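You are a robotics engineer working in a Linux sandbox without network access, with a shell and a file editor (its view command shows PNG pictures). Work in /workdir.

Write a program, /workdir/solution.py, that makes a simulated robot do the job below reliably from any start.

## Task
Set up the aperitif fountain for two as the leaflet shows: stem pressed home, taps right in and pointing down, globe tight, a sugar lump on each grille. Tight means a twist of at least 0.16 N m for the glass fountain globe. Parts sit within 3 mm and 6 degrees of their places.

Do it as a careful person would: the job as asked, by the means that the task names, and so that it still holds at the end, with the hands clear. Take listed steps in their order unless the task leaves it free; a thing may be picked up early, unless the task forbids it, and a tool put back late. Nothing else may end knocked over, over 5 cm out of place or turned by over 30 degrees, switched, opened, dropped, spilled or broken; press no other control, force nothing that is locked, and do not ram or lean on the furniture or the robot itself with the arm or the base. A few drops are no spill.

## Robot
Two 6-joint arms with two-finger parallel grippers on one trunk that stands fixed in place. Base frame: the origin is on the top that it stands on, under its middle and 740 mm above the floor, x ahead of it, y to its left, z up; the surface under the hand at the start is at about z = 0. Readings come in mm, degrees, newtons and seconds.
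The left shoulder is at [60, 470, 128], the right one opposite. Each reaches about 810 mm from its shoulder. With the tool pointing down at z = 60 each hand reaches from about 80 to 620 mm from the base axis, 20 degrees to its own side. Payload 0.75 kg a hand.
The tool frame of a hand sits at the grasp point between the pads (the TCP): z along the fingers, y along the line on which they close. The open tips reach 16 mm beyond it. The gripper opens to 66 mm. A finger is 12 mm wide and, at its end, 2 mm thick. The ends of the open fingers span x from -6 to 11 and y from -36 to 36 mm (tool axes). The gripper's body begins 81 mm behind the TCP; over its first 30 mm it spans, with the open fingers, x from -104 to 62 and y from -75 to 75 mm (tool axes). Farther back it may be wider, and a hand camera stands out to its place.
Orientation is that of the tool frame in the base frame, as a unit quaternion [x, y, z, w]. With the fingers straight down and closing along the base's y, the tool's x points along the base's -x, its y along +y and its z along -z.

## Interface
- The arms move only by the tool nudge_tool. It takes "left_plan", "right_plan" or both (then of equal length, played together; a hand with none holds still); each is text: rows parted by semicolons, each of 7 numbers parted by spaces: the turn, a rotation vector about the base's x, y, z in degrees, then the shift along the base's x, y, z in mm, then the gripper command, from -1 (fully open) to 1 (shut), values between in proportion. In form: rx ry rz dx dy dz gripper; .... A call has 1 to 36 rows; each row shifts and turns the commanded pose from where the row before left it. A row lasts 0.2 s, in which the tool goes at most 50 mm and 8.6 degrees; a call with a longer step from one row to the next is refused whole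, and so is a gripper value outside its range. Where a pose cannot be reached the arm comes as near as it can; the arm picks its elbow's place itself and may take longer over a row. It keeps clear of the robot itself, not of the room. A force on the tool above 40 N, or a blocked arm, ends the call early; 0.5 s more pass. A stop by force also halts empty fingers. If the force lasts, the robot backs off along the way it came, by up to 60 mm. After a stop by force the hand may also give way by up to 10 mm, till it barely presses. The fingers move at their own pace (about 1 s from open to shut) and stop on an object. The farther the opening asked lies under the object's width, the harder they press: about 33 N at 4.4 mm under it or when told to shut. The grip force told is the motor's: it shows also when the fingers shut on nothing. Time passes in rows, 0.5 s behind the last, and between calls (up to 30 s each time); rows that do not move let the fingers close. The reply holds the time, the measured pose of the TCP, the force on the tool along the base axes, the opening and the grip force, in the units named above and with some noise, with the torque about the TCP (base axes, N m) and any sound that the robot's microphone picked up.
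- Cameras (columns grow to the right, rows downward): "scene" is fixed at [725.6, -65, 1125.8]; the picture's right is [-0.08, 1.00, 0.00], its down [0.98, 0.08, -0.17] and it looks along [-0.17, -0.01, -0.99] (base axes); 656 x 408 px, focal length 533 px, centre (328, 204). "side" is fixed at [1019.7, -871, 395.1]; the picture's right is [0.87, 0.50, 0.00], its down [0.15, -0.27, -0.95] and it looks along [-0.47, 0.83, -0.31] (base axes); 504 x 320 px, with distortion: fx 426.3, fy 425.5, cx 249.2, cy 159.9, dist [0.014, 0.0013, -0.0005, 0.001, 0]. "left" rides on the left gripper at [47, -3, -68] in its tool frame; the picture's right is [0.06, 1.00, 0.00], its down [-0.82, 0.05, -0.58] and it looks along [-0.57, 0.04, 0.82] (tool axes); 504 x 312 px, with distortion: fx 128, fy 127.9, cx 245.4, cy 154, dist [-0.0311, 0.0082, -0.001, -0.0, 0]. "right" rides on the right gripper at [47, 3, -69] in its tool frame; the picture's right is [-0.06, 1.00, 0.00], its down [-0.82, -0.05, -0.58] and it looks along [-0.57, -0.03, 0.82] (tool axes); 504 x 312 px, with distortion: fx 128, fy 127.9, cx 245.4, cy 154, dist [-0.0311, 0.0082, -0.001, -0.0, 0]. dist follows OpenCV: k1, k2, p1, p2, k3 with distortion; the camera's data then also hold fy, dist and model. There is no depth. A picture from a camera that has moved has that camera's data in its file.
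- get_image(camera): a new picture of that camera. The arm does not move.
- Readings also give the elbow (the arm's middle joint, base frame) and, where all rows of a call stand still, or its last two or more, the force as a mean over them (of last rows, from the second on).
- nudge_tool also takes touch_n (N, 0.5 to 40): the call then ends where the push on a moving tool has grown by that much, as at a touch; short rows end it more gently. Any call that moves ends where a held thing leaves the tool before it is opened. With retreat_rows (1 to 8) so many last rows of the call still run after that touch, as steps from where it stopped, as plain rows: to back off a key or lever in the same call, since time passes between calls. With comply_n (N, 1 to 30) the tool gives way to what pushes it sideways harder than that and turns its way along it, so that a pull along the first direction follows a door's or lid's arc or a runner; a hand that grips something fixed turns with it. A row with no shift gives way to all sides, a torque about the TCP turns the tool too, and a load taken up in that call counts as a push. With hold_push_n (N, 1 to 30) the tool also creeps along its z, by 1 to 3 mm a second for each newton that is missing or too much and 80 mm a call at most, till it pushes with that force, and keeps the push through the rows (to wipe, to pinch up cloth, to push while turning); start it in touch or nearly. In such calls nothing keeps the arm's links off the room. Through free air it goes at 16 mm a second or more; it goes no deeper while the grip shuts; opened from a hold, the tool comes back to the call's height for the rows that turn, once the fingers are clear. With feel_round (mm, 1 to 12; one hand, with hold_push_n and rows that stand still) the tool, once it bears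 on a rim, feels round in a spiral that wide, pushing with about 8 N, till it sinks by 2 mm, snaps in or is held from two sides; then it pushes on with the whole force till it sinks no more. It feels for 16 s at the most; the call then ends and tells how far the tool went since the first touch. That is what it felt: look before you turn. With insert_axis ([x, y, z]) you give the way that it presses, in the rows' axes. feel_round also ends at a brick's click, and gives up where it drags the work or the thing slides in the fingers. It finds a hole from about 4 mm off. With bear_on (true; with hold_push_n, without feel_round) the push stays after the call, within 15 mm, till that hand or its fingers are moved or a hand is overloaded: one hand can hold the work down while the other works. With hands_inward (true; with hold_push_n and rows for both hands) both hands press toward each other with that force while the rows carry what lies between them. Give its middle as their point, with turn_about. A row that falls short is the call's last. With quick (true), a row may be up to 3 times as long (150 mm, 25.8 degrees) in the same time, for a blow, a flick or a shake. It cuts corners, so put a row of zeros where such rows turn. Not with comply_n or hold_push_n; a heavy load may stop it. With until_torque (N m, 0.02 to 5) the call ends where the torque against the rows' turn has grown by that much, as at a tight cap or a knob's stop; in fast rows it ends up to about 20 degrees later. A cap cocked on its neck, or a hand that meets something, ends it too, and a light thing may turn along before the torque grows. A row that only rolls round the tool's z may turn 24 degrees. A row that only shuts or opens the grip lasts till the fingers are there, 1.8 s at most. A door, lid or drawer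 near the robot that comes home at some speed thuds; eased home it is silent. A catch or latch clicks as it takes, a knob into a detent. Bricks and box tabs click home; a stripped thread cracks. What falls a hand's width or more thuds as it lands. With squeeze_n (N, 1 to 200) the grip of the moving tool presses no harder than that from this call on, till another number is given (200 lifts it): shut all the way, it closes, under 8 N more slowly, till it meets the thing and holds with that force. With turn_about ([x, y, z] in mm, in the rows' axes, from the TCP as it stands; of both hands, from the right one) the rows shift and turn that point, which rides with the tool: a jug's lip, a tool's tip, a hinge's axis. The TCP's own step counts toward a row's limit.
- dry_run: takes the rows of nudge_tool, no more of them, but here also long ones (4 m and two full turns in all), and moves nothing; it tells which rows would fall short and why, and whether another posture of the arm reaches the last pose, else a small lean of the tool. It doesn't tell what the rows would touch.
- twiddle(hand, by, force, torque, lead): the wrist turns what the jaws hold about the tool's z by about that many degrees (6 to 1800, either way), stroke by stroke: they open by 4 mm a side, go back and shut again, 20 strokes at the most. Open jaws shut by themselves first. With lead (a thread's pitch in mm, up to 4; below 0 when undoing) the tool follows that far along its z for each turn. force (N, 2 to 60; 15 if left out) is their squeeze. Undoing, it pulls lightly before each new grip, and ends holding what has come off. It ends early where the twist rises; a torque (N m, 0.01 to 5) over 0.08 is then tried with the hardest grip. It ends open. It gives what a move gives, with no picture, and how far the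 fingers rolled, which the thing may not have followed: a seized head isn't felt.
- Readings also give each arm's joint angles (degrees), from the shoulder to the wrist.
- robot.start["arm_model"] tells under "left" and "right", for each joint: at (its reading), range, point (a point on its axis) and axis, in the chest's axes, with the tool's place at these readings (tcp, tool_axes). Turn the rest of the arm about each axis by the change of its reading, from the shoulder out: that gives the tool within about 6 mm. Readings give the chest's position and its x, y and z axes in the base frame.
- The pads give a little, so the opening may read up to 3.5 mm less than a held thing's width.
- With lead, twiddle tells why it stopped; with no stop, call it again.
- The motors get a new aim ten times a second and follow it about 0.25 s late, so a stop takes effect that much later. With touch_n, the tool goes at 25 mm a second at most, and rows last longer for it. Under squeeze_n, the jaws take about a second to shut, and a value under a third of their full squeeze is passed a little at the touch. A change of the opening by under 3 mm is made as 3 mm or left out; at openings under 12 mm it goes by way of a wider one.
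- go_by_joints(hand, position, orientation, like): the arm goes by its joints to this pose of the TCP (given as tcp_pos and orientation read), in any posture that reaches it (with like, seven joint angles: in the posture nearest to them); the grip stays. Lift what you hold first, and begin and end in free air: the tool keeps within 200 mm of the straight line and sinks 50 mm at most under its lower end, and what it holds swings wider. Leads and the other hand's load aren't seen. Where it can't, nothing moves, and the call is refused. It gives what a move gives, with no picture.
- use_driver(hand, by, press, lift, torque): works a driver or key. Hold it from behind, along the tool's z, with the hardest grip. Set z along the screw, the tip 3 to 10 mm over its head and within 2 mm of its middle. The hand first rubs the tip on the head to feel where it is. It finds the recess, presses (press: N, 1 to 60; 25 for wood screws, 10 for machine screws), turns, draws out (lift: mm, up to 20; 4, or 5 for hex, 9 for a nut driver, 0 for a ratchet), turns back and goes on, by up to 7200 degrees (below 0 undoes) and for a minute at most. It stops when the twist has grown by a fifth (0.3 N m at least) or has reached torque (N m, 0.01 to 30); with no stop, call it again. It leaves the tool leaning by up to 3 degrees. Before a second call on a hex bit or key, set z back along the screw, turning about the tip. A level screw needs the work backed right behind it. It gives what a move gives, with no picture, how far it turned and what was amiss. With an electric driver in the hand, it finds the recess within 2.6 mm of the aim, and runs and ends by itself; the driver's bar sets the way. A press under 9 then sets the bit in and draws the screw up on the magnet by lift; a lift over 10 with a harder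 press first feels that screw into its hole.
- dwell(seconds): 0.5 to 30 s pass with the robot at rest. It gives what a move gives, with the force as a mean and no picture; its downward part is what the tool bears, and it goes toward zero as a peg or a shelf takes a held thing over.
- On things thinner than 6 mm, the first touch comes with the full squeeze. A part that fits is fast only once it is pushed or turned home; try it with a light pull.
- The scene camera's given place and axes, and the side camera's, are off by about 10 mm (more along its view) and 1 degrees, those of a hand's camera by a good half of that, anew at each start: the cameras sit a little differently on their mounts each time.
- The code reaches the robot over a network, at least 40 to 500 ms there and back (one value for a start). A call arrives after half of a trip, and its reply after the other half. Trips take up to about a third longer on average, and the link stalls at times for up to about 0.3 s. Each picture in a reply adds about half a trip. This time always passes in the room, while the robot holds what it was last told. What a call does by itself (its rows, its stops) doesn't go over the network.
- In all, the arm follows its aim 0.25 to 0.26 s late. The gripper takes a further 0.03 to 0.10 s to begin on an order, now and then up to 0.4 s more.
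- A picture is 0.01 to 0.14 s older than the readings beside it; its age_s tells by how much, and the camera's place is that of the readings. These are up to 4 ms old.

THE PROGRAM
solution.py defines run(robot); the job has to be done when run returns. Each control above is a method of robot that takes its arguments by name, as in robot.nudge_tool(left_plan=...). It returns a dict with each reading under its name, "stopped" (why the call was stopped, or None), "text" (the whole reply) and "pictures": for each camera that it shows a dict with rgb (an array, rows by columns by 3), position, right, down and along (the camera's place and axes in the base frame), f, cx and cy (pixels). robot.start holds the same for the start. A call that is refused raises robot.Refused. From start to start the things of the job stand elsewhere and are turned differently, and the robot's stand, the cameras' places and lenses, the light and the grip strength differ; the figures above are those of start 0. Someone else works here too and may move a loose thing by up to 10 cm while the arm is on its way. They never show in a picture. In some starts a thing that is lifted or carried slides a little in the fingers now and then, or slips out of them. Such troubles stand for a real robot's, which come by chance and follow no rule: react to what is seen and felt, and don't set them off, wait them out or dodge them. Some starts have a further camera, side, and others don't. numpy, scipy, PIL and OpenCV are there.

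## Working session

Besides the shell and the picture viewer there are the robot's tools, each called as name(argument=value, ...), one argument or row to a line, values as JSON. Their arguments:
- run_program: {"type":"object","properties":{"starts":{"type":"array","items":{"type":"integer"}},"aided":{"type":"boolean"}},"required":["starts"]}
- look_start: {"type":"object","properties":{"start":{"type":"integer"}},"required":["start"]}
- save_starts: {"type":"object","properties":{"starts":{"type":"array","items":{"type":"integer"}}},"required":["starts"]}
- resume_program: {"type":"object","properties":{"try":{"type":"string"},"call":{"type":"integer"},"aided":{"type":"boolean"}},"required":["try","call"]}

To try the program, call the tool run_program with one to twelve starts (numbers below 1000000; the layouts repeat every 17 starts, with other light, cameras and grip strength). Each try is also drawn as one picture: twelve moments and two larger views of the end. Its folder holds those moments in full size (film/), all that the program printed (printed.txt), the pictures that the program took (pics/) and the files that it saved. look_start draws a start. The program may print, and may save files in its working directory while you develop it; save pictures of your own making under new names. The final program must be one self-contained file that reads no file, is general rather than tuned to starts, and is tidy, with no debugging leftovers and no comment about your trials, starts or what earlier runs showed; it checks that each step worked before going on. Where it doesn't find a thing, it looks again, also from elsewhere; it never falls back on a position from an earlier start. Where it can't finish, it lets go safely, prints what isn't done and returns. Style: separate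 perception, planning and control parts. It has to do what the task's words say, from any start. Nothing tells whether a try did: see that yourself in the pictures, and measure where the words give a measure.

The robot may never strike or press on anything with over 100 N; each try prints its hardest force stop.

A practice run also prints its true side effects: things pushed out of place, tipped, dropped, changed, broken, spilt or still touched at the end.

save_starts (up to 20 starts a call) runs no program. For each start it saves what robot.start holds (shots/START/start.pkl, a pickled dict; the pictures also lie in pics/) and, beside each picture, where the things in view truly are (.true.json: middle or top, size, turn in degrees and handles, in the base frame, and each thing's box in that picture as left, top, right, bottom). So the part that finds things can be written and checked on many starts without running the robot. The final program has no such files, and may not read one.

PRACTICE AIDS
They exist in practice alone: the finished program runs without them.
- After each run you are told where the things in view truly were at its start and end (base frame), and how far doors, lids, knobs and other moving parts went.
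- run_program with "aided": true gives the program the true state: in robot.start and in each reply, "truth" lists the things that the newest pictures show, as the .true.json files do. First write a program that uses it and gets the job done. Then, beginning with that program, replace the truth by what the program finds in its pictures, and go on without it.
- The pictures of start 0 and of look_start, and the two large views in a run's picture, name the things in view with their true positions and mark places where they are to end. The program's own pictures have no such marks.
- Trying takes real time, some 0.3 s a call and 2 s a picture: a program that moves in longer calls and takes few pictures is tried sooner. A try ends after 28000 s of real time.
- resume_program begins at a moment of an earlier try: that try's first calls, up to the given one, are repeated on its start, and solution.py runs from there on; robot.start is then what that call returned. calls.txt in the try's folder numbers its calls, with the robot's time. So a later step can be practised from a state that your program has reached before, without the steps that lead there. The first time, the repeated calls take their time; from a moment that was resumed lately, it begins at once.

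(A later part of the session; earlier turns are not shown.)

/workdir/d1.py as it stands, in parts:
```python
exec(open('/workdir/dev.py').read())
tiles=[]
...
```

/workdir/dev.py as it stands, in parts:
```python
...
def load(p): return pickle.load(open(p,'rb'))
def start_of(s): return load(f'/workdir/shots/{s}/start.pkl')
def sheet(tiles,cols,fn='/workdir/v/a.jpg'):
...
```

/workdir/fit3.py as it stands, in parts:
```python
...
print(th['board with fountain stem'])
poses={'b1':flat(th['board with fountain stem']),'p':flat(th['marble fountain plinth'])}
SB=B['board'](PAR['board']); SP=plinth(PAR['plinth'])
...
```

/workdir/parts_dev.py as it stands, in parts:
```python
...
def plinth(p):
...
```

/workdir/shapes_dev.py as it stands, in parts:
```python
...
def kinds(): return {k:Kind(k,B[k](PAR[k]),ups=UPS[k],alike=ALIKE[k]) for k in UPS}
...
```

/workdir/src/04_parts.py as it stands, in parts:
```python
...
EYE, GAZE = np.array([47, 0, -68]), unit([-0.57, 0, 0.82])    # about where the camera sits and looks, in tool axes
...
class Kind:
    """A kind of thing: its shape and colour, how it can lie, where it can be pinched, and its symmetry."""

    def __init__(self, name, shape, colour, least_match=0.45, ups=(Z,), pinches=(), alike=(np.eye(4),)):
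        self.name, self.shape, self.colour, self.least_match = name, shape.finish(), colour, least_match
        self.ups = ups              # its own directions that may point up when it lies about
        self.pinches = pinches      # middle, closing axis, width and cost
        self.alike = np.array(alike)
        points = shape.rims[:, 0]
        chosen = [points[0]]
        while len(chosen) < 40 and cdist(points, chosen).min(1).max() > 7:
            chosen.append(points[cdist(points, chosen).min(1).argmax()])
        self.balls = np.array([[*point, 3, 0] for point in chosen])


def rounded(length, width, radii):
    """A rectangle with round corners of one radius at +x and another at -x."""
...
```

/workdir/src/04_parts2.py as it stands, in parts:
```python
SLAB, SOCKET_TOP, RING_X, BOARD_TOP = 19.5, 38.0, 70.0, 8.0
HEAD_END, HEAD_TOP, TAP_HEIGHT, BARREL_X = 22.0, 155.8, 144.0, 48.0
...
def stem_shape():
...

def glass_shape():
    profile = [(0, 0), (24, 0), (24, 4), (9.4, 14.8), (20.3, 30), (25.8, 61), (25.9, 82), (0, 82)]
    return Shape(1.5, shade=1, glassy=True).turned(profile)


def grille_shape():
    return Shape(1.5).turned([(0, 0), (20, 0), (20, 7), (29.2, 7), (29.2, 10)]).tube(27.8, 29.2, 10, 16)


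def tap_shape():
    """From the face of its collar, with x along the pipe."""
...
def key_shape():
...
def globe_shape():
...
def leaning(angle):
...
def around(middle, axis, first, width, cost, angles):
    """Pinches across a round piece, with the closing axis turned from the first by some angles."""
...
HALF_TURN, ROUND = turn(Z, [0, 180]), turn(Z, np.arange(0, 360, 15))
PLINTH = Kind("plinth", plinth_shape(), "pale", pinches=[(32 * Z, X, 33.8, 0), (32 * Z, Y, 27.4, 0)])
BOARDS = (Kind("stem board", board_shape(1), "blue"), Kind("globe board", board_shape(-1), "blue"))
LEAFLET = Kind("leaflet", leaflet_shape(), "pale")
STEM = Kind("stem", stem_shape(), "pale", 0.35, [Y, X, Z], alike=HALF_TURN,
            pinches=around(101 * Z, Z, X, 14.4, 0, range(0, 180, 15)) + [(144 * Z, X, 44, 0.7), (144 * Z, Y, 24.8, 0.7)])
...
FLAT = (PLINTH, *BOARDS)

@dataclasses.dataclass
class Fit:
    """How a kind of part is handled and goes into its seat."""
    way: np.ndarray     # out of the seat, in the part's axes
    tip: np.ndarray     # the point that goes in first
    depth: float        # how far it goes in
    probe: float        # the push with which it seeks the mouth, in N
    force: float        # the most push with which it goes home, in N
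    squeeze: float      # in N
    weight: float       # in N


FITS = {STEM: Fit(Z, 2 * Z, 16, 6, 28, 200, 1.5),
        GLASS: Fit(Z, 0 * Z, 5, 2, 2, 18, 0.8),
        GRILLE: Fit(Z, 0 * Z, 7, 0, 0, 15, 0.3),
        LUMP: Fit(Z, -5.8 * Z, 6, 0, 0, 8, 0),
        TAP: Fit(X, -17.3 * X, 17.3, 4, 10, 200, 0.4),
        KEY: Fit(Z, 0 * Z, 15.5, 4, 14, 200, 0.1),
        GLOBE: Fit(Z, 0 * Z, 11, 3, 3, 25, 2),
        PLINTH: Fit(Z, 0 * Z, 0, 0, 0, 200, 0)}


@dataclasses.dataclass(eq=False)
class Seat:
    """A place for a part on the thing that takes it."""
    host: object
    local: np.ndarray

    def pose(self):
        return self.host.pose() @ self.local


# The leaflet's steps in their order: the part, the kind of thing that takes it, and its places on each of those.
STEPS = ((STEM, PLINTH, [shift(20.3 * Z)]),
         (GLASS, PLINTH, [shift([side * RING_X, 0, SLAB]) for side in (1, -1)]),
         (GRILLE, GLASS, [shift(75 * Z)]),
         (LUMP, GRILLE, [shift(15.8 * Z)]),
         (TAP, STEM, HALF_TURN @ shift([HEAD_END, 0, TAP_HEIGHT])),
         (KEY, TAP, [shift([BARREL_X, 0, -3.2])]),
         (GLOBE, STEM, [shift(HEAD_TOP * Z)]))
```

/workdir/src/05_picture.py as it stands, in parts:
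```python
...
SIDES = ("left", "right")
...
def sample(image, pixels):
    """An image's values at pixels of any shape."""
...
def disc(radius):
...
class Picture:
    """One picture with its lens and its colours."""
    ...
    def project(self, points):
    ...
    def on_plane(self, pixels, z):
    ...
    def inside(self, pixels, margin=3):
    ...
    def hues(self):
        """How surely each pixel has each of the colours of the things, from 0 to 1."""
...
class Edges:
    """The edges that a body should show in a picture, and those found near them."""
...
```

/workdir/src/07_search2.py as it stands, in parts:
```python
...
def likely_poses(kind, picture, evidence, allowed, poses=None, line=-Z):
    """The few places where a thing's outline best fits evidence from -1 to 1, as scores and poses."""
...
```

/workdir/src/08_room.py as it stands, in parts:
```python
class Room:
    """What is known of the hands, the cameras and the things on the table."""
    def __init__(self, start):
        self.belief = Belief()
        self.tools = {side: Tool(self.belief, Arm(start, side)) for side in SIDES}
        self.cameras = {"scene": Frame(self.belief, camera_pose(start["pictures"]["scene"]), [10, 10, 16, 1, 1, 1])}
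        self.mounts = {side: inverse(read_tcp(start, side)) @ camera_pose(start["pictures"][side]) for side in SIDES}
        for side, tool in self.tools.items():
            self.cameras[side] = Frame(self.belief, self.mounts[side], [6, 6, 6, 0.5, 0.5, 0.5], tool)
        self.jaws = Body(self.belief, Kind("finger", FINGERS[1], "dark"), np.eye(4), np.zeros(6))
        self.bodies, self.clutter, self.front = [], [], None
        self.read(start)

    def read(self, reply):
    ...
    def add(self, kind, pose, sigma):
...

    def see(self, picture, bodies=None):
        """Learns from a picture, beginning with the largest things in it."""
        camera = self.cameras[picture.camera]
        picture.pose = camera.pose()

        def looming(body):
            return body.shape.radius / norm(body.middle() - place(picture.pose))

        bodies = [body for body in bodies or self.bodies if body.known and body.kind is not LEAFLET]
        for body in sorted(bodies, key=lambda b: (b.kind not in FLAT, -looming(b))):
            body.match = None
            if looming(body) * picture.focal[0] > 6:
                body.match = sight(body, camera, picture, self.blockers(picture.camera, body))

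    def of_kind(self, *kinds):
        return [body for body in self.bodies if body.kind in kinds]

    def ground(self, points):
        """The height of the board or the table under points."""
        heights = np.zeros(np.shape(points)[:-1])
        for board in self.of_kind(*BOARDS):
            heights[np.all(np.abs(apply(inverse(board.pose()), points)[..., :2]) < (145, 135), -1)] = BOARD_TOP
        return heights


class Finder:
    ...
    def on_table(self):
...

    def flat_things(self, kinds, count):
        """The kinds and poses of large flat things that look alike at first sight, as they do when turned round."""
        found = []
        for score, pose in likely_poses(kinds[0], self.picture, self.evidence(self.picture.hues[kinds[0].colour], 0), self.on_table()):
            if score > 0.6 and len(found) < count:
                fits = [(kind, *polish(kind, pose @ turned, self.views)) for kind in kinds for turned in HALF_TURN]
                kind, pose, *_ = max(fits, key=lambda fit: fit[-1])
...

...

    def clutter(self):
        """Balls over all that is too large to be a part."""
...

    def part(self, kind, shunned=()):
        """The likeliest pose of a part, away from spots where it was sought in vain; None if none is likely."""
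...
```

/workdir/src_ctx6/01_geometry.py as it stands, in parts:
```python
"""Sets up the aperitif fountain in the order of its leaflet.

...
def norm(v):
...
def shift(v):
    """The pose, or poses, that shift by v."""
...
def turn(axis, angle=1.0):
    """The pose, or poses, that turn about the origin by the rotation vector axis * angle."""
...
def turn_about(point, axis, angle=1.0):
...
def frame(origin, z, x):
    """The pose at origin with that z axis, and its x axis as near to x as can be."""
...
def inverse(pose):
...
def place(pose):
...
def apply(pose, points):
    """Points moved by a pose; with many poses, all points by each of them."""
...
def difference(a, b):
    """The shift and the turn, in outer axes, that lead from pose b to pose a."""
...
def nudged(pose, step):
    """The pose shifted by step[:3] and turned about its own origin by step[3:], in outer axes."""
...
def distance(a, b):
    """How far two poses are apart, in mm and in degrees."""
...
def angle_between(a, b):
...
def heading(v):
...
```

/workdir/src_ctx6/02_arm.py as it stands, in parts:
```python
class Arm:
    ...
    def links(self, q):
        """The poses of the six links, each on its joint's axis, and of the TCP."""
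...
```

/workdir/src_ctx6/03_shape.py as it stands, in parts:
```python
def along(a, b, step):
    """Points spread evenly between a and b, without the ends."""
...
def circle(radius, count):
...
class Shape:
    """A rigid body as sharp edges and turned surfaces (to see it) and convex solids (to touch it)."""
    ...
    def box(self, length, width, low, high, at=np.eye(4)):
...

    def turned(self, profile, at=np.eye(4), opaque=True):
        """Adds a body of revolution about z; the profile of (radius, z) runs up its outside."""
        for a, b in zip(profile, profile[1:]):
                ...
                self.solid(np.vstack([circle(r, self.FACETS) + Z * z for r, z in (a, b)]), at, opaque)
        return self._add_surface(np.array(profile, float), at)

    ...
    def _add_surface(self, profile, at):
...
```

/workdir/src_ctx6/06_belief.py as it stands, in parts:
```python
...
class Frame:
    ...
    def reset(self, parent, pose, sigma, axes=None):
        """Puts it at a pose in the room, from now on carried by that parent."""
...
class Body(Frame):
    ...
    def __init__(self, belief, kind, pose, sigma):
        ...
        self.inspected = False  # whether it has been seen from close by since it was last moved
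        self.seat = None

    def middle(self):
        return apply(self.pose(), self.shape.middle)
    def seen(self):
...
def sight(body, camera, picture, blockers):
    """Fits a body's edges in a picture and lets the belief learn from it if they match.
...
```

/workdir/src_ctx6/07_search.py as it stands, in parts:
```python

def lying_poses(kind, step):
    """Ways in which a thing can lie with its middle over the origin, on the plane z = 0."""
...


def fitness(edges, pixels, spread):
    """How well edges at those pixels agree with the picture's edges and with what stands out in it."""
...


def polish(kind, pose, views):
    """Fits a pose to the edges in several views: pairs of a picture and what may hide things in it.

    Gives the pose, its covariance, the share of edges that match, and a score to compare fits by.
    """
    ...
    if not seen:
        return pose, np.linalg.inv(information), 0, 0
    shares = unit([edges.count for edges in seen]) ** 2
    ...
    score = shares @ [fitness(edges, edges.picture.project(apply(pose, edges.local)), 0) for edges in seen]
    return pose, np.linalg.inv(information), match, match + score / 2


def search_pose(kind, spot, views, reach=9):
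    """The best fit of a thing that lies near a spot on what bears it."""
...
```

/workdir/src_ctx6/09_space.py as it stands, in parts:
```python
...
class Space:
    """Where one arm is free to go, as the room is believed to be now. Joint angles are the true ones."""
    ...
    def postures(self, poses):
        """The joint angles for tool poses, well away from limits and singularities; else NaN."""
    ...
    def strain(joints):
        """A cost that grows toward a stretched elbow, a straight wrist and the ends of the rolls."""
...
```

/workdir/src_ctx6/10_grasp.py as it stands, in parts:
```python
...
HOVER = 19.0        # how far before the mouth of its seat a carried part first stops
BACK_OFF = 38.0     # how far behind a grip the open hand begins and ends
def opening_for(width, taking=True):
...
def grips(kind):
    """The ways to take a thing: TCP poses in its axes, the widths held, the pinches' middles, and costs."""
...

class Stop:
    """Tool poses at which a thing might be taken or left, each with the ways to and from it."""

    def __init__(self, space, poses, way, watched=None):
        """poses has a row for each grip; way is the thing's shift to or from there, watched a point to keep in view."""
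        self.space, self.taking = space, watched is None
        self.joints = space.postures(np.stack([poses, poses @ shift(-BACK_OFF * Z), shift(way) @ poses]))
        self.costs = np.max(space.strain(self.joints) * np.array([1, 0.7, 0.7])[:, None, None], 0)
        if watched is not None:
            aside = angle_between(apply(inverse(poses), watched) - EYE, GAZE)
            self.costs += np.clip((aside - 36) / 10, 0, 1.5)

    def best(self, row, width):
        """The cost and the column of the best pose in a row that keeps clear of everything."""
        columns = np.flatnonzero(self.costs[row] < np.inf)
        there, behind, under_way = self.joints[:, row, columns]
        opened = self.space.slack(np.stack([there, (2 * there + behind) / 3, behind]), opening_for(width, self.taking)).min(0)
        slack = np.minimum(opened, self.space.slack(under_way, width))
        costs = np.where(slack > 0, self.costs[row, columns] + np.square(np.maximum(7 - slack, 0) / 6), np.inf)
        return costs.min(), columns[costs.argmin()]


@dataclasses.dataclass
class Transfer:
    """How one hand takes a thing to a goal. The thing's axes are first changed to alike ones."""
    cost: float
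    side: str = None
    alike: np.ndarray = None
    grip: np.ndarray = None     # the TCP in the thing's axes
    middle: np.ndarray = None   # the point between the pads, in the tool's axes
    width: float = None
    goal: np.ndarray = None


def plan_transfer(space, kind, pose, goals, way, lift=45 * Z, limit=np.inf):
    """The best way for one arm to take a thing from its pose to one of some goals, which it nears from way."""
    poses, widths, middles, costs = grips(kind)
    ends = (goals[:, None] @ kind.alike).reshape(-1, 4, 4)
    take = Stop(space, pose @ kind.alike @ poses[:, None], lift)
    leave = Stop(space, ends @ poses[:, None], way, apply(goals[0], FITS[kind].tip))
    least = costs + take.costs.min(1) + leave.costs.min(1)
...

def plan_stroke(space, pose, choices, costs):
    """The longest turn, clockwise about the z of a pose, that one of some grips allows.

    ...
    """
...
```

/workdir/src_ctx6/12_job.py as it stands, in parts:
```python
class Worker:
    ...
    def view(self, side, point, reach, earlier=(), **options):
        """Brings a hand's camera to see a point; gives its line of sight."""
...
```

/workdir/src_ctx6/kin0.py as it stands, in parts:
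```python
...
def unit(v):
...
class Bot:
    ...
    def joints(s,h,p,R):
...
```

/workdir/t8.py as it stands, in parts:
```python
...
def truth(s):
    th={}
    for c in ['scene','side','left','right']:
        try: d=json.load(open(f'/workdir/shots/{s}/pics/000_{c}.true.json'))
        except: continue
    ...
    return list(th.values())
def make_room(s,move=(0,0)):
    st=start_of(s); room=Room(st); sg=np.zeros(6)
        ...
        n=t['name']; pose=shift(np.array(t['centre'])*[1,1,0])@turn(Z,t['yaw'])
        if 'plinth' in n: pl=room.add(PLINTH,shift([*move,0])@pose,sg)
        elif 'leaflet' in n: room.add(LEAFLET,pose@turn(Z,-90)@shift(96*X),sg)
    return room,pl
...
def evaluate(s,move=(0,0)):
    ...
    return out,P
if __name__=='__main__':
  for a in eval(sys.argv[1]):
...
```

```bash
cd /workdir; python3 - <<'E'
def sub(fn,a,b,n=1):
    s=open(fn).read(); assert a in s,(fn,a); open(fn,'w').write(s.replace(a,b,n))
def between(fn,a,b,new):
    s=open(fn).read(); i=s.index(a); j=s.index(b,i) if b else len(s); open(fn,'w').write(s[:i]+new+s[j:])
# ---- models
sub('src/03_shape.py','''    def turned(self, profile, at=np.eye(4), opaque=True):
        """Adds a body of revolution about z; the profile of (radius, z) runs up its outside."""''','''    def turned(self, profile, at=np.eye(4), opaque=True, seen=None):
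        """Adds a body of revolution about z; the profile of (radius, z) runs up its outside, and another may be seen."""''')
sub('src/03_shape.py','self._add_surface(np.array(profile, float), at)','self._add_surface(np.array(seen or profile, float), at)')
sub('src/04_parts.py','ups=(Z,), pinches=()','rests=(Z,), ups=(), pinches=()')
sub('src/04_parts.py','''        self.ups = ups              # its own directions that may point up when it lies about
''','''        self.rests = rests          # its own directions that point up when it lies firmly on the table
        self.ups = (*rests, *ups)   # and those that do when it is found lying about
''')
f='src/04_parts2.py'
between(f,'def glass_shape','def grille_shape','''def glass_shape():
    outside = [(0, 0), (24, 0), (24, 4), (9.4, 14.8), (20.3, 30), (25.8, 61), (25.9, 82), (0, 82)]
    tinted = [(0, 0), (24, 0), (24, 4), (8, 15.5), (18.6, 30.5), (24, 61), (24.6, 82), (0, 82)]
    return Shape(1.5, shade=1, glassy=True).turned(outside, seen=tinted)


''')
between(f,'STEM = Kind(','FLAT = ','''STEM = Kind("stem", stem_shape(), "pale", 0.35, [Y], [X, Z], alike=HALF_TURN,
            pinches=around(101 * Z, Z, X, 14.4, 0, range(0, 180, 15)) + [(144 * Z, X, 44, 0.7), (144 * Z, Y, 24.8, 0.7)])
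GLASS = Kind("glass", glass_shape(), "green", 0.35, [Z], [leaning(15), X], [(69 * Z, Y, 51.7, 0)], ROUND)
GRILLE = Kind("grille", grille_shape(), "pale", 0.42, [Z], [leaning(17)], [(12 * Z, Y, 58.4, 0)], ROUND)
LUMP = Kind("sugar lump", Shape(1.5).box(27, 18, -5.8, 5.8), "pale", 0.45, [Z], [Y, X],
            [(3.5 * Z, Y, 18, 0), (3.5 * Z, X, 27, 0.2)], turn([0 * Z, X, Y, Z], 180))
TAP = Kind("tap", tap_shape(), "brass", 0.35, [Y, -Y, leaning(15)], [Z, -Z],
           around(23 * X, X, Y, 11.3, 0.2, range(0, 180, 15)) + around([BARREL_X, 0, 1.5], Z, Y, 20, 0, range(-45, 46, 15)))
KEY = Kind("key", key_shape(), "dark", 0.33, [[0.3, 1, 0], [-0.3, 1, 0]], [Z, Y, -Z], alike=HALF_TURN,
           pinches=around(24 * Z, Z, Y, 14, 0, (-15, 0, 15)) + [(25.2 * Z, X, 27.4, 0.3)])
GLOBE = Kind("globe", globe_shape(), "green", 0.42, [Z, leaning(55)], [leaning(103), leaning(113)], [(96 * Z, Y, 56, 0)], ROUND)
''')
between(f,'@dataclasses.dataclass\nclass Fit',None,'''@dataclasses.dataclass
class Fit:
    """How a kind of part is handled and goes into its seat."""
    way: np.ndarray     # out of the seat, in the part's axes
    tip: np.ndarray     # the point that goes in first
    depth: float        # how far it goes in
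    play: float         # how far off the middle it can sit there
    probe: float        # the push with which it seeks the mouth, in N
    force: float        # the most push with which it goes home, in N
    squeeze: float      # in N
    weight: float       # in N


FITS = {STEM: Fit(Z, 2 * Z, 16, 0.3, 5, 30, 200, 1.5),
        GLASS: Fit(Z, 0 * Z, 5, 0.8, 0, 0, 18, 0.8),
        GRILLE: Fit(Z, 0 * Z, 7, 1.5, 0, 0, 15, 0.3),
        LUMP: Fit(Z, -5.8 * Z, 6, 1.5, 0, 0, 8, 0),
        TAP: Fit(X, -17.3 * X, 17.3, 0.5, 3, 6, 200, 0.4),
        KEY: Fit(Z, 0 * Z, 15.5, 0.4, 3, 12, 200, 0.1),
        GLOBE: Fit(Z, 0 * Z, 11, 0.3, 0, 0, 25, 2),
        PLINTH: Fit(Z, 0 * Z, 0, 0, 0, 0, 200, 0)}


@dataclasses.dataclass(eq=False)
class Seat:
    """A place for a kind of part on the thing that takes it."""
    kind: Kind
    host: object
    local: np.ndarray
    part: object = None     # the part that is in it
    done: bool = False      # whether that has been seen to sit right

    def pose(self):
        return self.host.pose() @ self.local

    def way(self):
        """The direction out of it."""
        return self.pose()[:3, :3] @ FITS[self.kind].way

    def offset(self, part):
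        """Where the tip of a part is from its place, in the seat's axes."""
        tip = FITS[self.kind].tip
        return apply(inverse(self.pose()) @ part.pose(), tip) - tip

    def height(self, part):
        """How far a part still has to go in."""
        return self.offset(part) @ FITS[self.kind].way

    def aside(self, part):
        return self.offset(part) - self.height(part) * FITS[self.kind].way

    def holding(self, part, height, aside=0):
        """The TCP that holds a part, as it lies in the fingers, at some height before its place."""
        return self.pose() @ shift(FITS[self.kind].way * height + aside) @ inverse(part.local)


# The leaflet's steps in their order: the part, the kind of thing that takes it, and its places on each of those.
STEPS = ((STEM, PLINTH, [shift(20.3 * Z)]),
         (GLASS, PLINTH, shift([[RING_X, 0, SLAB], [-RING_X, 0, SLAB]])),
         (GRILLE, PLINTH, shift([[RING_X, 0, 94.5], [-RING_X, 0, 94.5]])),
         (LUMP, PLINTH, shift([[RING_X, 0, 110.3], [-RING_X, 0, 110.3]])),
         (TAP, STEM, HALF_TURN @ shift([HEAD_END, 0, TAP_HEIGHT])),
         (KEY, TAP, [shift([BARREL_X, 0, -3.2])]),
         (GLOBE, STEM, [shift(HEAD_TOP * Z)]))
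''')
# ---- perception
sub('src/06_belief.py','''        self.seat = None

''','''
''')
between('src/07_search.py','def lying_poses','def fitness','''def lying_poses(kind, step, ups=None):
    """Ways in which a thing can lie with its middle over the origin, on the plane z = 0."""
    poses = []
    for up in ups or kind.ups:
        upright = inverse(frame(np.zeros(3), up, X if abs(unit(up)[0]) < 0.7 else Z)) @ shift(-kind.shape.middle)
        upright = shift(-Z * apply(upright, kind.shape.hull)[:, 2].min()) @ upright
        same = angle_between(kind.alike[:, :3, :3] @ up, up) < 1
        poses.extend(turn(Z, np.arange(0, 360 / same.sum(), step if same.sum() < 5 else 360)) @ upright)
    return poses


''')
sub('src/07_search.py','''    Gives the pose, its covariance, the share of edges that match, and a score to compare fits by.''','''    Gives the pose, the share of edges that match, and a score to compare fits by.''')
sub('src/07_search.py','return pose, np.linalg.inv(information), 0, 0','return pose, 0, 0')
sub('src/07_search.py','return pose, np.linalg.inv(information), match, match + score / 2','return pose, match, match + score / 2')
between('src/07_search.py','def search_pose',None,'''def best_fit(kind, poses, shifts, views, count=8):
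    """The best fit of a thing that is near one of some poses, shifted by one of some shifts."""
    guesses = []
    for pose in poses:
        scores = np.zeros(len(shifts))
        for picture, blockers in views:
            edges = Edges(picture, kind.shape, pose, blockers, spacing=3)
            if edges.count > 5:
                scores += fitness(edges, picture.project(apply(pose, edges.local) + shifts[:, None]), 1)
        guesses.append((scores.max(), shift(shifts[scores.argmax()]) @ pose))
    chosen = []
    for _, pose in sorted(guesses, key=lambda guess: -guess[0]):
        if len(chosen) < count and all(distance(pose @ kind.alike, other)[1].min() > 20 for other in chosen):
            chosen.append(pose)
    return max((polish(kind, pose, views) for pose in chosen), key=lambda fit: fit[2])


def fit_lying(kind, spot, views, reach=9):
    """The best fit of a thing that lies near a spot on what bears it."""
    steps = np.arange(-reach, reach + 1, 3)
    poses = shift(spot) @ lying_poses(kind, 8 if kind.shape.radius > 60 else 15)
    return best_fit(kind, poses, np.array(list(itertools.product(steps, steps, (-3, 3, 9)))), views)


def fit_held(part, pinch, views):
    """The best fit of a thing that may have slid and turned between the pads, whose pose is pinch."""
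    steps = np.arange(-10, 10.1, 1.25)
    poses = turn_about(place(pinch), pinch[:3, 1], np.arange(-66, 67, 6)) @ part.pose()
    return best_fit(part.kind, poses, np.array(list(itertools.product(steps, [0], steps))) @ pinch[:3, :3].T, views, 4)
''')
f='src/08_room.py'
between(f,'    def see(self','    def of_kind','''    def see(self, picture, bodies=None):
        """Learns from a picture, beginning with the largest things in it."""
        camera = self.cameras[picture.camera]
        picture.pose = camera.pose()

        def looming(body):
            return picture.focal[0] * body.shape.radius / norm(body.middle() - place(picture.pose))

        for body in sorted(bodies or self.bodies, key=lambda b: (b.kind not in FLAT, -looming(b))):
            body.match = None
            if body.known and body.kind is not LEAFLET and looming(body) > (9 if body.inspected else 13):
                body.match = sight(body, camera, picture, self.blockers(picture.camera, body))

    def lay(self, body, pose, sigma):
        """Notes that a thing lies on the table, where it is known as well as the nearest board is."""
        boards = sorted(self.of_kind(*BOARDS), key=lambda board: norm(board.middle() - place(pose)))
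        body.reset(boards[0] if boards else None, pose, sigma, shift(apply(pose, body.shape.middle)))
        body.known = True

    def under(self, point):
        """The spot on the board or the table under a point."""
        return point * [1, 1, 0] + Z * self.ground(point)

''')
between(f,'    def flat_things','    def clutter','''    def flattened(self, pose):
        return frame(self.picture.on_plane(self.picture.project(place(pose)), 0), Z, pose[:3, 0])

    def flat_things(self, kinds, count):
        """The kinds and poses of large flat things that look alike at first sight, as they do when turned round."""
        found = []
        for score, pose in likely_poses(kinds[0], self.picture, self.evidence(self.picture.hues[kinds[0].colour], 0), self.on_table()):
            if score > 0.6 and len(found) < count:
                fits = [(kind, *polish(kind, pose @ turn(Z, angle), self.views)) for kind in kinds for angle in range(0, 360, 90)]
                kind, pose, *_ = max(fits, key=lambda fit: fit[-1])
                found.append((kind, self.flattened(pose)))
        return found

    def leaflet(self):
        """The pose of the leaflet, which stands between the arms and faces the work."""
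        between_the_arms = (GRID[..., 0] < 330) & (np.abs(GRID[..., 1]) < 330)
        facing = [pose for pose in lying_poses(LEAFLET, 2) if pose[0, 0] > 0.8]
        evidence = self.evidence(self.picture.hues["pale"], 0)
        found = likely_poses(LEAFLET, self.picture, evidence, between_the_arms, facing, [200, 0, 130] - place(self.picture.pose))
        return self.flattened(polish(LEAFLET, found[0][1], self.views)[0]) if found else None

''')
between(f,'    def part(self',None,'''    def part(self, kind, shunned=(), near=None):
        """The likeliest pose of a part, away from spots where it was sought in vain; None if none is likely."""
        allowed, line = self.on_table(), -Z
        for spot in shunned:
            allowed &= norm((GRID - spot)[..., :2]) > 22
        if near is not None:
            allowed &= norm((GRID - near)[..., :2]) < 70 + kind.shape.radius
            line = near - place(self.picture.pose)
        likely = likely_poses(kind, self.picture, self.evidence(self.picture.hues[kind.colour]), allowed, line=line)
        best = (0, None)
        for score, pose in likely:
            if score > max(0.3, likely[0][0] - 0.15):
                pose, _, merit = fit_lying(kind, self.room.under(apply(pose, kind.shape.middle)), self.views, 3)
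                best = max(best, (score + merit / 2, pose), key=lambda found: found[0])
        return best[1]
''')
# ---- planning
f='src/10_grasp.py'
between(f,'class Stop:','def plan_stroke','''class Stop:
    """Tool poses at which a thing might be taken or left, each with the ways to and from it."""

    def __init__(self, space, poses, way, taking, watched=None):
        """poses has a row for each grip; way is the thing's shift to or from there, watched a point to keep in view."""
        self.space, self.taking = space, taking
        self.joints = space.postures(np.stack([poses, poses @ shift(-BACK_OFF * Z), shift(way) @ poses]))
        self.costs = np.max(space.strain(self.joints) * np.array([1, 0.7, 0.7])[:, None, None], 0)
        if watched is not None:
            aside = angle_between(apply(inverse(poses), watched) - EYE, GAZE)
            self.costs += np.clip((aside - 36) / 10, 0, 1.5)

    def best(self, row, width, least_slack=0):
        """The cost and the column of the best pose in a row that keeps clear of everything."""
        columns = np.argsort(self.costs[row])[:80]
        there, behind, under_way = self.joints[:, row, columns]
        opened = self.space.slack(np.stack([there, (2 * there + behind) / 3, behind]), opening_for(width, self.taking)).min(0)
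        slack = np.minimum(opened, self.space.slack(under_way, width))
        costs = np.where(slack > least_slack, self.costs[row, columns] + np.square(np.maximum(7 - slack, 0) / 6), np.inf)
        return costs.min(), columns[costs.argmin()]


@dataclasses.dataclass
class Transfer:
    """How one hand takes a thing to a goal. The thing's axes are first changed to alike ones."""
    cost: float
    side: str = None
    alike: np.ndarray = None
    grip: np.ndarray = None     # the TCP in the thing's axes
    middle: np.ndarray = None   # the point between the pads, in the tool's axes
    width: float = None
    goal: np.ndarray = None
    lift: np.ndarray = None     # the thing's first shift


def plan_transfer(space, kind, pose, goals, way, lift=45 * Z, limit=np.inf):
    """The best way for one arm to take a thing from its pose to one of some goals, which it nears from way."""
    poses, widths, middles, costs = grips(kind)
    ends = (goals[:, None] @ kind.alike).reshape(-1, 4, 4)
    take = Stop(space, pose @ kind.alike @ poses[:, None], lift, True)
    leave = Stop(space, ends @ poses[:, None], way, False, apply(goals[0], FITS[kind].tip) if len(goals) == 1 else None)
    least = costs + take.costs.min(1) + leave.costs.min(1)
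    best = Transfer(limit)
    for row in np.argsort(least):
        if least[row] >= best.cost - 0.15:
            break
        taking, variant = take.best(row, widths[row])
        if costs[row] + taking + leave.costs[row].min() < best.cost:
            leaving, end = leave.best(row, widths[row])
            if costs[row] + taking + leaving < best.cost:
                turned = kind.alike[end % len(kind.alike)]
                best = Transfer(costs[row] + taking + leaving, space.side, kind.alike[variant] @ inverse(turned),
                                turned @ poses[row], apply(inverse(poses[row]), middles[row]), widths[row],
                                goals[end // len(kind.alike)], lift)
    return best


def plan_either(room, part, pose, goals, way, lift=45 * Z):
    """The best transfer of a part from a pose to one of some goals, by either hand."""
    best = Transfer(np.inf)
    for side in SIDES:
        plan = plan_transfer(Space(room, side, [part], alone=True), part.kind, pose, goals, way, lift, best.cost)
        best = plan if plan.side else best
    return best


def approach(seat):
    return seat.way() * (FITS[seat.kind].depth + HOVER)


def plan_seating(room, part, pose, seat):
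    return plan_either(room, part, pose, seat.pose()[None], approach(seat))


def plan_leaving(room, side, part, goals, way):
    """The best of some goals for a part as it lies in a hand: the cost, the goal, and the part's alike axes for it."""
    kind, space = part.kind, Space(room, side, alone=True)
    ends = (goals[:, None] @ kind.alike).reshape(-1, 4, 4)
    watched = apply(goals[0], FITS[kind].tip) if len(goals) == 1 else None
    cost, end = Stop(space, (ends @ inverse(part.local))[None], way, False, watched).best(0, space.tool.gap + 1, -1)
    return cost, goals[end // len(kind.alike)], inverse(kind.alike[end % len(kind.alike)])


def free_spots(room, part):
    """Spots on the table or a board with room for a part, near each arm and between them."""
    grid = GRID[::3, ::3]
    grid = grid + Z * room.ground(grid)[..., None]
    free = (grid[..., 0] > 200) & (grid[..., 0] < room.front - 60)
    free &= cv2.morphologyEx(grid[..., 2], cv2.MORPH_GRADIENT, disc(1)) == 0
    for shape, pose in room.clutter + [(body.shape, body.pose()) for body in room.bodies if body is not part and body.known]:
        for height in (7, 35):
            free[free] = shape.clearance(apply(inverse(pose), grid[free] + height * Z)) > 6
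    roomy = 3 * CELL * cv2.distanceTransform(free.astype(np.uint8), cv2.DIST_L2, 5) - part.shape.radius
    merit = np.minimum(roomy, 40) + 3 * np.minimum(roomy, 8)
    return np.array([grid.reshape(-1, 3)[(merit - norm(grid - wish) / 8).argmax()]
                     for wish in ([450, 330, 0], [450, -330, 0], [370, 130, 0], [370, -130, 0])])


def plan_detour(room, part, seat):
    """A transfer that lays a part down elsewhere or otherwise, so that a hand can then take it to a seat."""
    best = Transfer(np.inf)
    for spot in sorted(free_spots(room, part), key=lambda spot: norm(spot - part.middle())):
        for rest in shift(spot) @ lying_poses(part.kind, 45, part.kind.rests):
            plan = plan_either(room, part, part.pose(), rest[None], 25 * Z)
            if plan.cost < best.cost:
                plan.cost += plan_seating(room, part, rest, seat).cost
                best = plan if plan.cost < best.cost else best
        if best.cost < 4:
            break
    return best


def plan_plinth(room, plinth):
    """A transfer that slides the plinth to where the arms reach both of its ends well; None if it may stay."""
    spaces = [Space(room, side, [plinth], alone=True) for side in SIDES]
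    steps = np.array([(x, y, 0, 0, 0, angle) for x in range(-40, 1, 10) for y in range(-40, 41, 10)
                      for angle in range(-24, 25, 8) if np.hypot(x, y) < 43], float)
    goals = nudged(plinth.pose(), steps)
    bearings = np.array([*range(-110, 111, 20)])
    slants = turn(Z, bearings)[:, None] @ turn(Y, [225, 230]) @ HALF_TURN[:, None, None]
    tools = (HALF_TURN @ shift([RING_X, 0, 112]))[:, None, None, None] @ slants
    past_the_stem = np.square(np.maximum(np.abs(bearings) - 90, 0) / 20)[:, None]
    left, right = (np.minimum((space.strain(space.postures(goals[:, None, None, None, None] @ tools)) + past_the_stem).min((2, 3, 4)), 8)
                   for space in spaces)
    costs = (left + right[:, ::-1]).min(1) + np.where(steps.any(1), 0.7 + norm(steps) / 90, 0)
    outline = np.column_stack([rounded(250, 120, (45, 29)), np.full(28, 4)])
    rim = np.vstack([along(a, b, 8) for a, b in zip(outline, np.roll(outline, 1, 0))])
    rim = np.vstack([rim, rim + 14 * Z])

    def clearance(step):
        points = apply(nudged(plinth.pose(), step), rim)
        return min(shape.clearance(apply(inverse(pose), points)).min() for shape, pose in spaces[0].obstacles)

    for i in np.argsort(costs):
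        if not steps[i].any():
            return None
        if all(clearance(share * steps[i]) > min(clearance(0 * steps[i]) - 1, 12) for share in (1, 0.66, 0.33)):
            plan = plan_either(room, plinth, plinth.pose(), goals[[i]], 0 * Z, 0 * Z)
            if plan.side:
                return plan
    return None


''')
E
cat > t9.py <<'E'
exec(open('/workdir/t8.py').read().split("if __name__")[0].replace("        elif 'leaflet' in n","        elif n.startswith('board'): room.add(BOARDS['globe' in n],pose,sg)\n        elif 'leaflet' in n").replace("shift([*move,0])@pose","nudged(pose,move)").replace("move=(0,0)","move=np.zeros(6)").replace("for c in ['scene','side','left','right']:\n        try: d=json.load(open(f'/workdir/shots/{s}/","for c,u in itertools.product(['scene','side','left','right'],(s,s+17)):\n        try: d=json.load(open(f'/workdir/shots/{u}/").replace("            r=[]\n","            r=[]; room.bodies=[b for b in room.bodies if b.kind not in BOARDS]\n"))
for s in eval(sys.argv[1]):
    room,pl=make_room(s); t=time.time(); tr=plan_plinth(room,pl); step=difference(tr.goal,pl.pose()) if tr else np.zeros(6)
    print(s,place(pl.pose())[:2],round(heading(pl.pose()[:3,0])),'step',step[[0,1,5]],tr and (tr.side,round(tr.cost,1)),'%.1fs'%(time.time()-t))
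    o,P=evaluate(s,step)
    def best(res): return min(float(x.split('(')[0]) for r in res for x in r.split('/'))
    print('      ',' '.join('%s %s'%(k[-5:],'|'.join(res[0].replace(' ','') for res in v)) for k,v in o.items()),flush=True)
E
export OMP_NUM_THREADS=1 OPENBLAS_NUM_THREADS=1; (python3 t9.py "range(0,9)" > v/o1.txt 2>&1 &  python3 t9.py "range(9,17)" > v/o2.txt 2>&1; wait); cat v/o1.txt v/o2.txt | sed 's/inf(0)/-/g; s/([0-9])//g'
```

```text
0 [503. -35.] 3 step [  0.   0. -16.] ('right', np.float64(0.0)) 0.1s
       stem 0.5/0.1 glass -/0.0|0.0/0.0 rille -/1.9|0.6/0.6  lump -/2.3|2.2/1.6 tap -/1.8|1.0/0.0 key -/0.9|0.6/0.3 globe 0.4/0.0
1 [471. -81.] -163 step [  0.   0. -16.] ('right', np.float64(0.0)) 0.2s
       stem 0.1/0.1 glass 1.1/0.0|0.0/0.0 rille -/1.7|0.6/0.6  lump -/2.3|2.2/1.2 tap -/1.4|0.1/0.0 key -/0.8|0.4/0.4 globe 0.6/0.0
2 [533. -24.] -144 step [0. 0. 0.] None 0.0s
       stem 0.6/1.0 glass 0.0/-|0.1/0.1 rille 1.0/-|0.7/0.6  lump 2.4/-|3.0/2.1 tap -/-|2.0/0.0 key 1.2/-|0.4/1.2 globe 0.5/0.0
3 [447.  36.] -12 step [0. 0. 0.] None 0.0s
       stem 0.1/0.2 glass 0.1/0.0|0.0/0.8 rille -/1.3|0.6/1.1  lump 2.9/2.3|1.3/2.2 tap 1.6/2.2|0.0/1.9 key 1.4/0.8|0.3/0.4 globe 0.0/0.0
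4 [491.  -7.] 20 step [0. 0. 0.] None 0.1s
       stem 0.2/0.3 glass 0.0/-|0.1/0.0 rille 1.1/-|0.7/0.6  lump 2.3/-|2.2/1.5 tap 2.3/-|1.2/0.0 key 0.8/1.9|0.4/0.3 globe 0.0/0.0
5 [534.  84.] 16 step [0. 0. 0.] None 0.0s
       stem 0.5/1.0 glass 0.0/-|-/0.0 rille 1.9/-|-/0.7  lump 2.3/-|-/2.0 tap -/-|-/0.0 key 0.9/-|1.3/1.5 globe 0.2/1.3
6 [546.  57.] 6 step [ 0.  0. 16.] ('left', np.float64(0.1)) 0.1s
       stem 0.1/1.0 glass 0.0/-|0.0/0.0 rille 1.8/-|0.6/0.6  lump 2.4/-|2.1/1.6 tap 2.3/-|0.0/0.0 key 0.9/-|0.3/1.4 globe 0.0/1.1
7 [489.  93.] 166 step [ 0.  0. 16.] ('right', np.float64(1.3)) 0.1s
       stem -/0.2 glass -/-|-/0.0 rille -/-|2.3/0.7  lump -/-|-/2.3 tap -/-|0.7/0.0 key -/-|1.2/0.8 globe 0.2/0.8
8 [538.  87.] 1 step [ 0.  0. 16.] ('left', np.float64(0.0)) 0.1s
       stem 0.1/1.0 glass 0.0/-|0.1/0.0 rille 1.7/-|1.3/0.7  lump 2.3/-|2.1/2.0 tap 2.1/-|2.1/0.0 key 0.8/-|0.3/1.6 globe 0.0/1.6
9 [479. -18.] -10 step [0. 0. 0.] None 0.1s
       stem 0.1/0.1 glass 1.7/0.0|0.0/0.0 rille -/1.6|1.6/0.6  lump -/2.3|2.1/1.5 tap -/1.6|2.1/0.0 key -/0.8|0.3/0.3 globe 0.2/0.0
10 [546. -11.] -28 step [0. 0. 0.] None 0.1s
       stem 1.0/0.5 glass -/0.2|0.0/2.3 rille -/1.9|0.6/-  lump -/2.4|1.6/- tap -/-|0.0/- key -/0.9|1.2/2.8 globe 0.5/0.2
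11 [502.   6.] -158 step [0. 0. 0.] None 0.0s
       stem 0.3/0.5 glass 0.0/-|1.1/0.0 rille 1.0/-|-/0.6  lump 2.3/-|3.0/1.5 tap -/-|2.9/0.0 key 0.8/-|0.4/0.6 globe 0.0/0.0
12 [499. -32.] -175 step [  0.   0. -16.] ('right', np.float64(0.0)) 0.1s
       stem 0.2/0.1 glass -/0.0|0.0/0.0 rille -/-|0.6/0.6  lump -/2.4|2.2/1.5 tap -/1.8|0.9/0.0 key -/0.9|0.4/0.3 globe 0.2/0.0
13 [510. -16.] -20 step [0. 0. 0.] None 0.1s
       stem 1.2/0.2 glass -/0.0|0.8/0.0 rille -/1.3|1.0/0.6  lump -/2.3|-/2.2 tap -/2.2|2.8/0.0 key -/0.8|1.9/0.4 globe 0.5/0.0
14 [545.   4.] -135 step [0. 0. 0.] None 0.0s
       stem 0.9/3.3 glass 0.0/-|-/0.0 rille 0.7/-|-/0.6  lump 2.9/-|-/1.8 tap 2.1/-|-/0.0 key 0.5/-|-/1.3 globe 0.2/0.4
15 [472. -13.] 94 step [0. 0. 0.] None 0.1s
       stem 1.3/- glass -/0.0|0.0/- rille -/0.6|0.6/-  lump -/1.5|1.5/- tap -/0.0|0.0/- key 2.0/0.7|0.3/- globe 0.0/0.0
16 [534. -16.] -170 step [-10.  10.  16.] ('right', np.float64(0.2)) 0.1s
       stem 0.6/0.6 glass 0.1/-|-/0.0 rille 1.5/-|-/0.6  lump 2.4/-|-/1.5 tap -/-|-/0.0 key 0.9/-|0.9/1.2 globe 0.1/0.0
```

```bash
cd /workdir; python3 tools_show.py $(seq 0 16) | grep -- "---\|leaflet\|plinth\|ith fountain" | awk '{printf "%s ", $0; if ($0 ~ /^---/) printf "\n"}' | sed 's/  */ /g; s/tilt 0//g; s/le fountain//; s/f fountain//; s/w*ith fountain//g' ; cat > t10.py <<'E'
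exec(open('/workdir/t9.py').read().split("for s in eval")[0])
room,pl=make_room(7); sp=Space(room,'left',[pl],alone=True); lf=room.of_kind(LEAFLET)[0]; print(len(room.of_kind(LEAFLET)),lf.pose())
for p in ([489,93,125],[559,95,110]):
  for az in (90,110,130,150):
    T=shift(p)@turn(Z,az)@turn(Y,225); q=sp.postures(T@HALF_TURN); print(p,az,q.round(0)[~np.isnan(q[:,0])],sp.slack(q,30))
E
python3 t10.py
```

```text
--- 0 
  plinth [503, -35, 19] yaw 3   leaflet [185, 53, 133] yaw 85   globe [520, -335, 15] yaw 80   stem [519, 253, 15] yaw 88  --- 1 
  plinth [471, -81, 19] yaw -163   leaflet [184, -23, 133] yaw 96   stem [524, 253, 15] yaw 82   globe [526, -360, 15] yaw 91  --- 2 
  plinth [533, -24, 19] yaw -144   leaflet [167, -105, 133] yaw 88   globe [537, -311, 15] yaw 90  --- 3 
  plinth [447, 36, 19] yaw -12   leaflet [193, -32, 133] yaw 91   stem [514, 305, 15] yaw 87  --- 4 
  plinth [491, -7, 19] yaw 20   leaflet [165, 37, 133] yaw 90   stem [524, 300, 15] yaw 89  --- 5 
  plinth [534, 84, 19] yaw 16   leaflet [178, 139, 133] yaw 89   stem [512, 405, 15] yaw 90  --- 6 
  plinth [546, 57, 19] yaw 6   leaflet [186, -1, 133] yaw 89   stem [510, 428, 15] yaw 86  --- 7 
  plinth [489, 93, 19] yaw 166   leaflet [192, 162, 133] yaw 80   globe [506, -204, 15] yaw 86   stem [504, 410, 15] yaw 86  --- 8 
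  plinth [538, 87, 19] yaw 1   leaflet [183, 102, 133] yaw 86   globe [514, -205, 15] yaw 86   stem [512, 390, 15] yaw 104  --- 9 
  plinth [479, -17, 19] yaw -10   globe [506, -291, 15] yaw 90   leaflet [175, 90, 133] yaw 88  --- 10 
  plinth [546, -11, 19] yaw -28   leaflet [187, -86, 133] yaw 94   stem [512, 305, 15] yaw 90   globe [519, -316, 15] yaw 90  --- 11 
  plinth [502, 6, 19] yaw -158   leaflet [180, 97, 133] yaw 93   stem [485, 351, 15] yaw 92   globe [527, -302, 15] yaw 94  --- 12 
  plinth [499, -32, 19] yaw -175   leaflet [177, 62, 133] yaw 85   globe [528, -321, 15] yaw 89   stem [526, 288, 15] yaw 86  --- 13 
  plinth [510, -16, 19] yaw -20   leaflet [184, 106, 133] yaw 91   globe [490, -309, 15] yaw 92   stem [506, 295, 15] yaw 101  --- 14 
  plinth [545, 4, 19] yaw -135   leaflet [184, 92, 133] yaw 90   globe [519, -304, 15] yaw 84   stem [486, 329, 15] yaw 87  --- 15 
  plinth [472, -13, 19] yaw 94   leaflet [189, -91, 133] yaw 84   stem [531, 327, 15] yaw 90   globe [512, -305, 15] yaw 90  --- 16 
  plinth [534, -16, 19] yaw -170   leaflet [176, 93, 133] yaw 92   stem [528, 301, 15] yaw 91  1 [[  0.98   0.17   0.   286.54]
 [ -0.17   0.98   0.   145.33]
 [  0.     0.     1.     0.  ]
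 [  0.     0.     0.     1.  ]]
[489, 93, 125] 90 [[ 29.  30.  77.  47.  58.  98.]
 [ 29.  30.  77.  47.  58. -82.]] [-36.82 -36.82]
[489, 93, 125] 110 [[ 33.  24.  89.  44.  38. 114.]
 [ 33.  24.  89.  44.  38. -66.]] [-27.24 -27.24]
[489, 93, 125] 130 [[ 38.  20.  94.  21.  23. 152.]
 [ 38.  20.  94.  21.  23. -28.]] [-22.06 -22.06]
[489, 93, 125] 150 [[  45.   20.   94.  -26.   24. -145.]
 [  45.   20.   94.  -26.   24.   35.]] [-15.03 -15.03]
[559, 95, 110] 90 [[ 25.  45.  54.  44.  66. 102.]
 [ 25.  45.  54.  44.  66. -78.]] [-37.41 -37.41]
[559, 95, 110] 110 [[ 28.  36.  71.  42.  45. 116.]
 [ 28.  36.  71.  42.  45. -64.]] [-40.18 -40.18]
[559, 95, 110] 130 [[ 33.  31.  79.  25.  29. 145.]
 [ 33.  31.  79.  25.  29. -35.]] [-47.97 -47.97]
[559, 95, 110] 150 [[  39.   30.   80.  -15.   26. -160.]
 [  39.   30.   80.  -15.   26.   20.]] [-42.6 -42.6]
```

```bash
cd /workdir; cat > a1.py <<'E'
exec(open('/workdir/dev.py').read())
# rectify arm views into the upper arm's own planes
cands=[]
for s in range(34):
    st=start_of(s); room=Room(st)
    for cam in ('scene','side'):
        if cam not in st['pictures']: continue
        P=Picture(cam,st['pictures'][cam])
        for k in SIDES:
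            lk=room.tools[k].parent; L=lk.arm.links(lk.joints); U=L[1]@turn(Y,-lk.arm.bend)
            pts=apply(U,np.array([[0,0,20],[0,0,300],[60,0,300]])); v=unit(apply(inverse(U),place(P.pose))-[0,0,150])
            if P.inside(P.project(pts),10).all(): cands.append((s,cam,k,v,P,U,norm(place(P.pose)-pts[1])))
tiles=[]
for ax,other in ((1,0),(0,1)):
    for s,cam,k,v,P,U,d in sorted(cands,key=lambda c:-abs(c[3][ax])+c[6]/3000)[:4]:
        a,z=np.meshgrid(np.arange(-130,150,0.7),np.arange(390,-50,-0.7)); pts=np.zeros(a.shape+(3,)); pts[...,other]=a; pts[...,2]=z
        im=sample(P.rgb[...,::-1].copy(),P.project(apply(U,pts.reshape(-1,3))).reshape(a.shape+(2,))); im=np.ascontiguousarray((255*(im/255)**0.55).astype(np.uint8))
        for x in range(-100,101,50):
            for zz in range(0,351,50): cv2.circle(im,(int((x+130)/.7),int((390-zz)/.7)),2,(0,0,255) if x else (0,255,0),-1)
        cv2.putText(im,'%d %s %s %s'%(s,cam,k,v.round(2)),(4,16),0,0.5,(0,0,255),1); tiles.append(im)
sheet(tiles,4)
E
python3 a1.py
```

```text
(no output)
```

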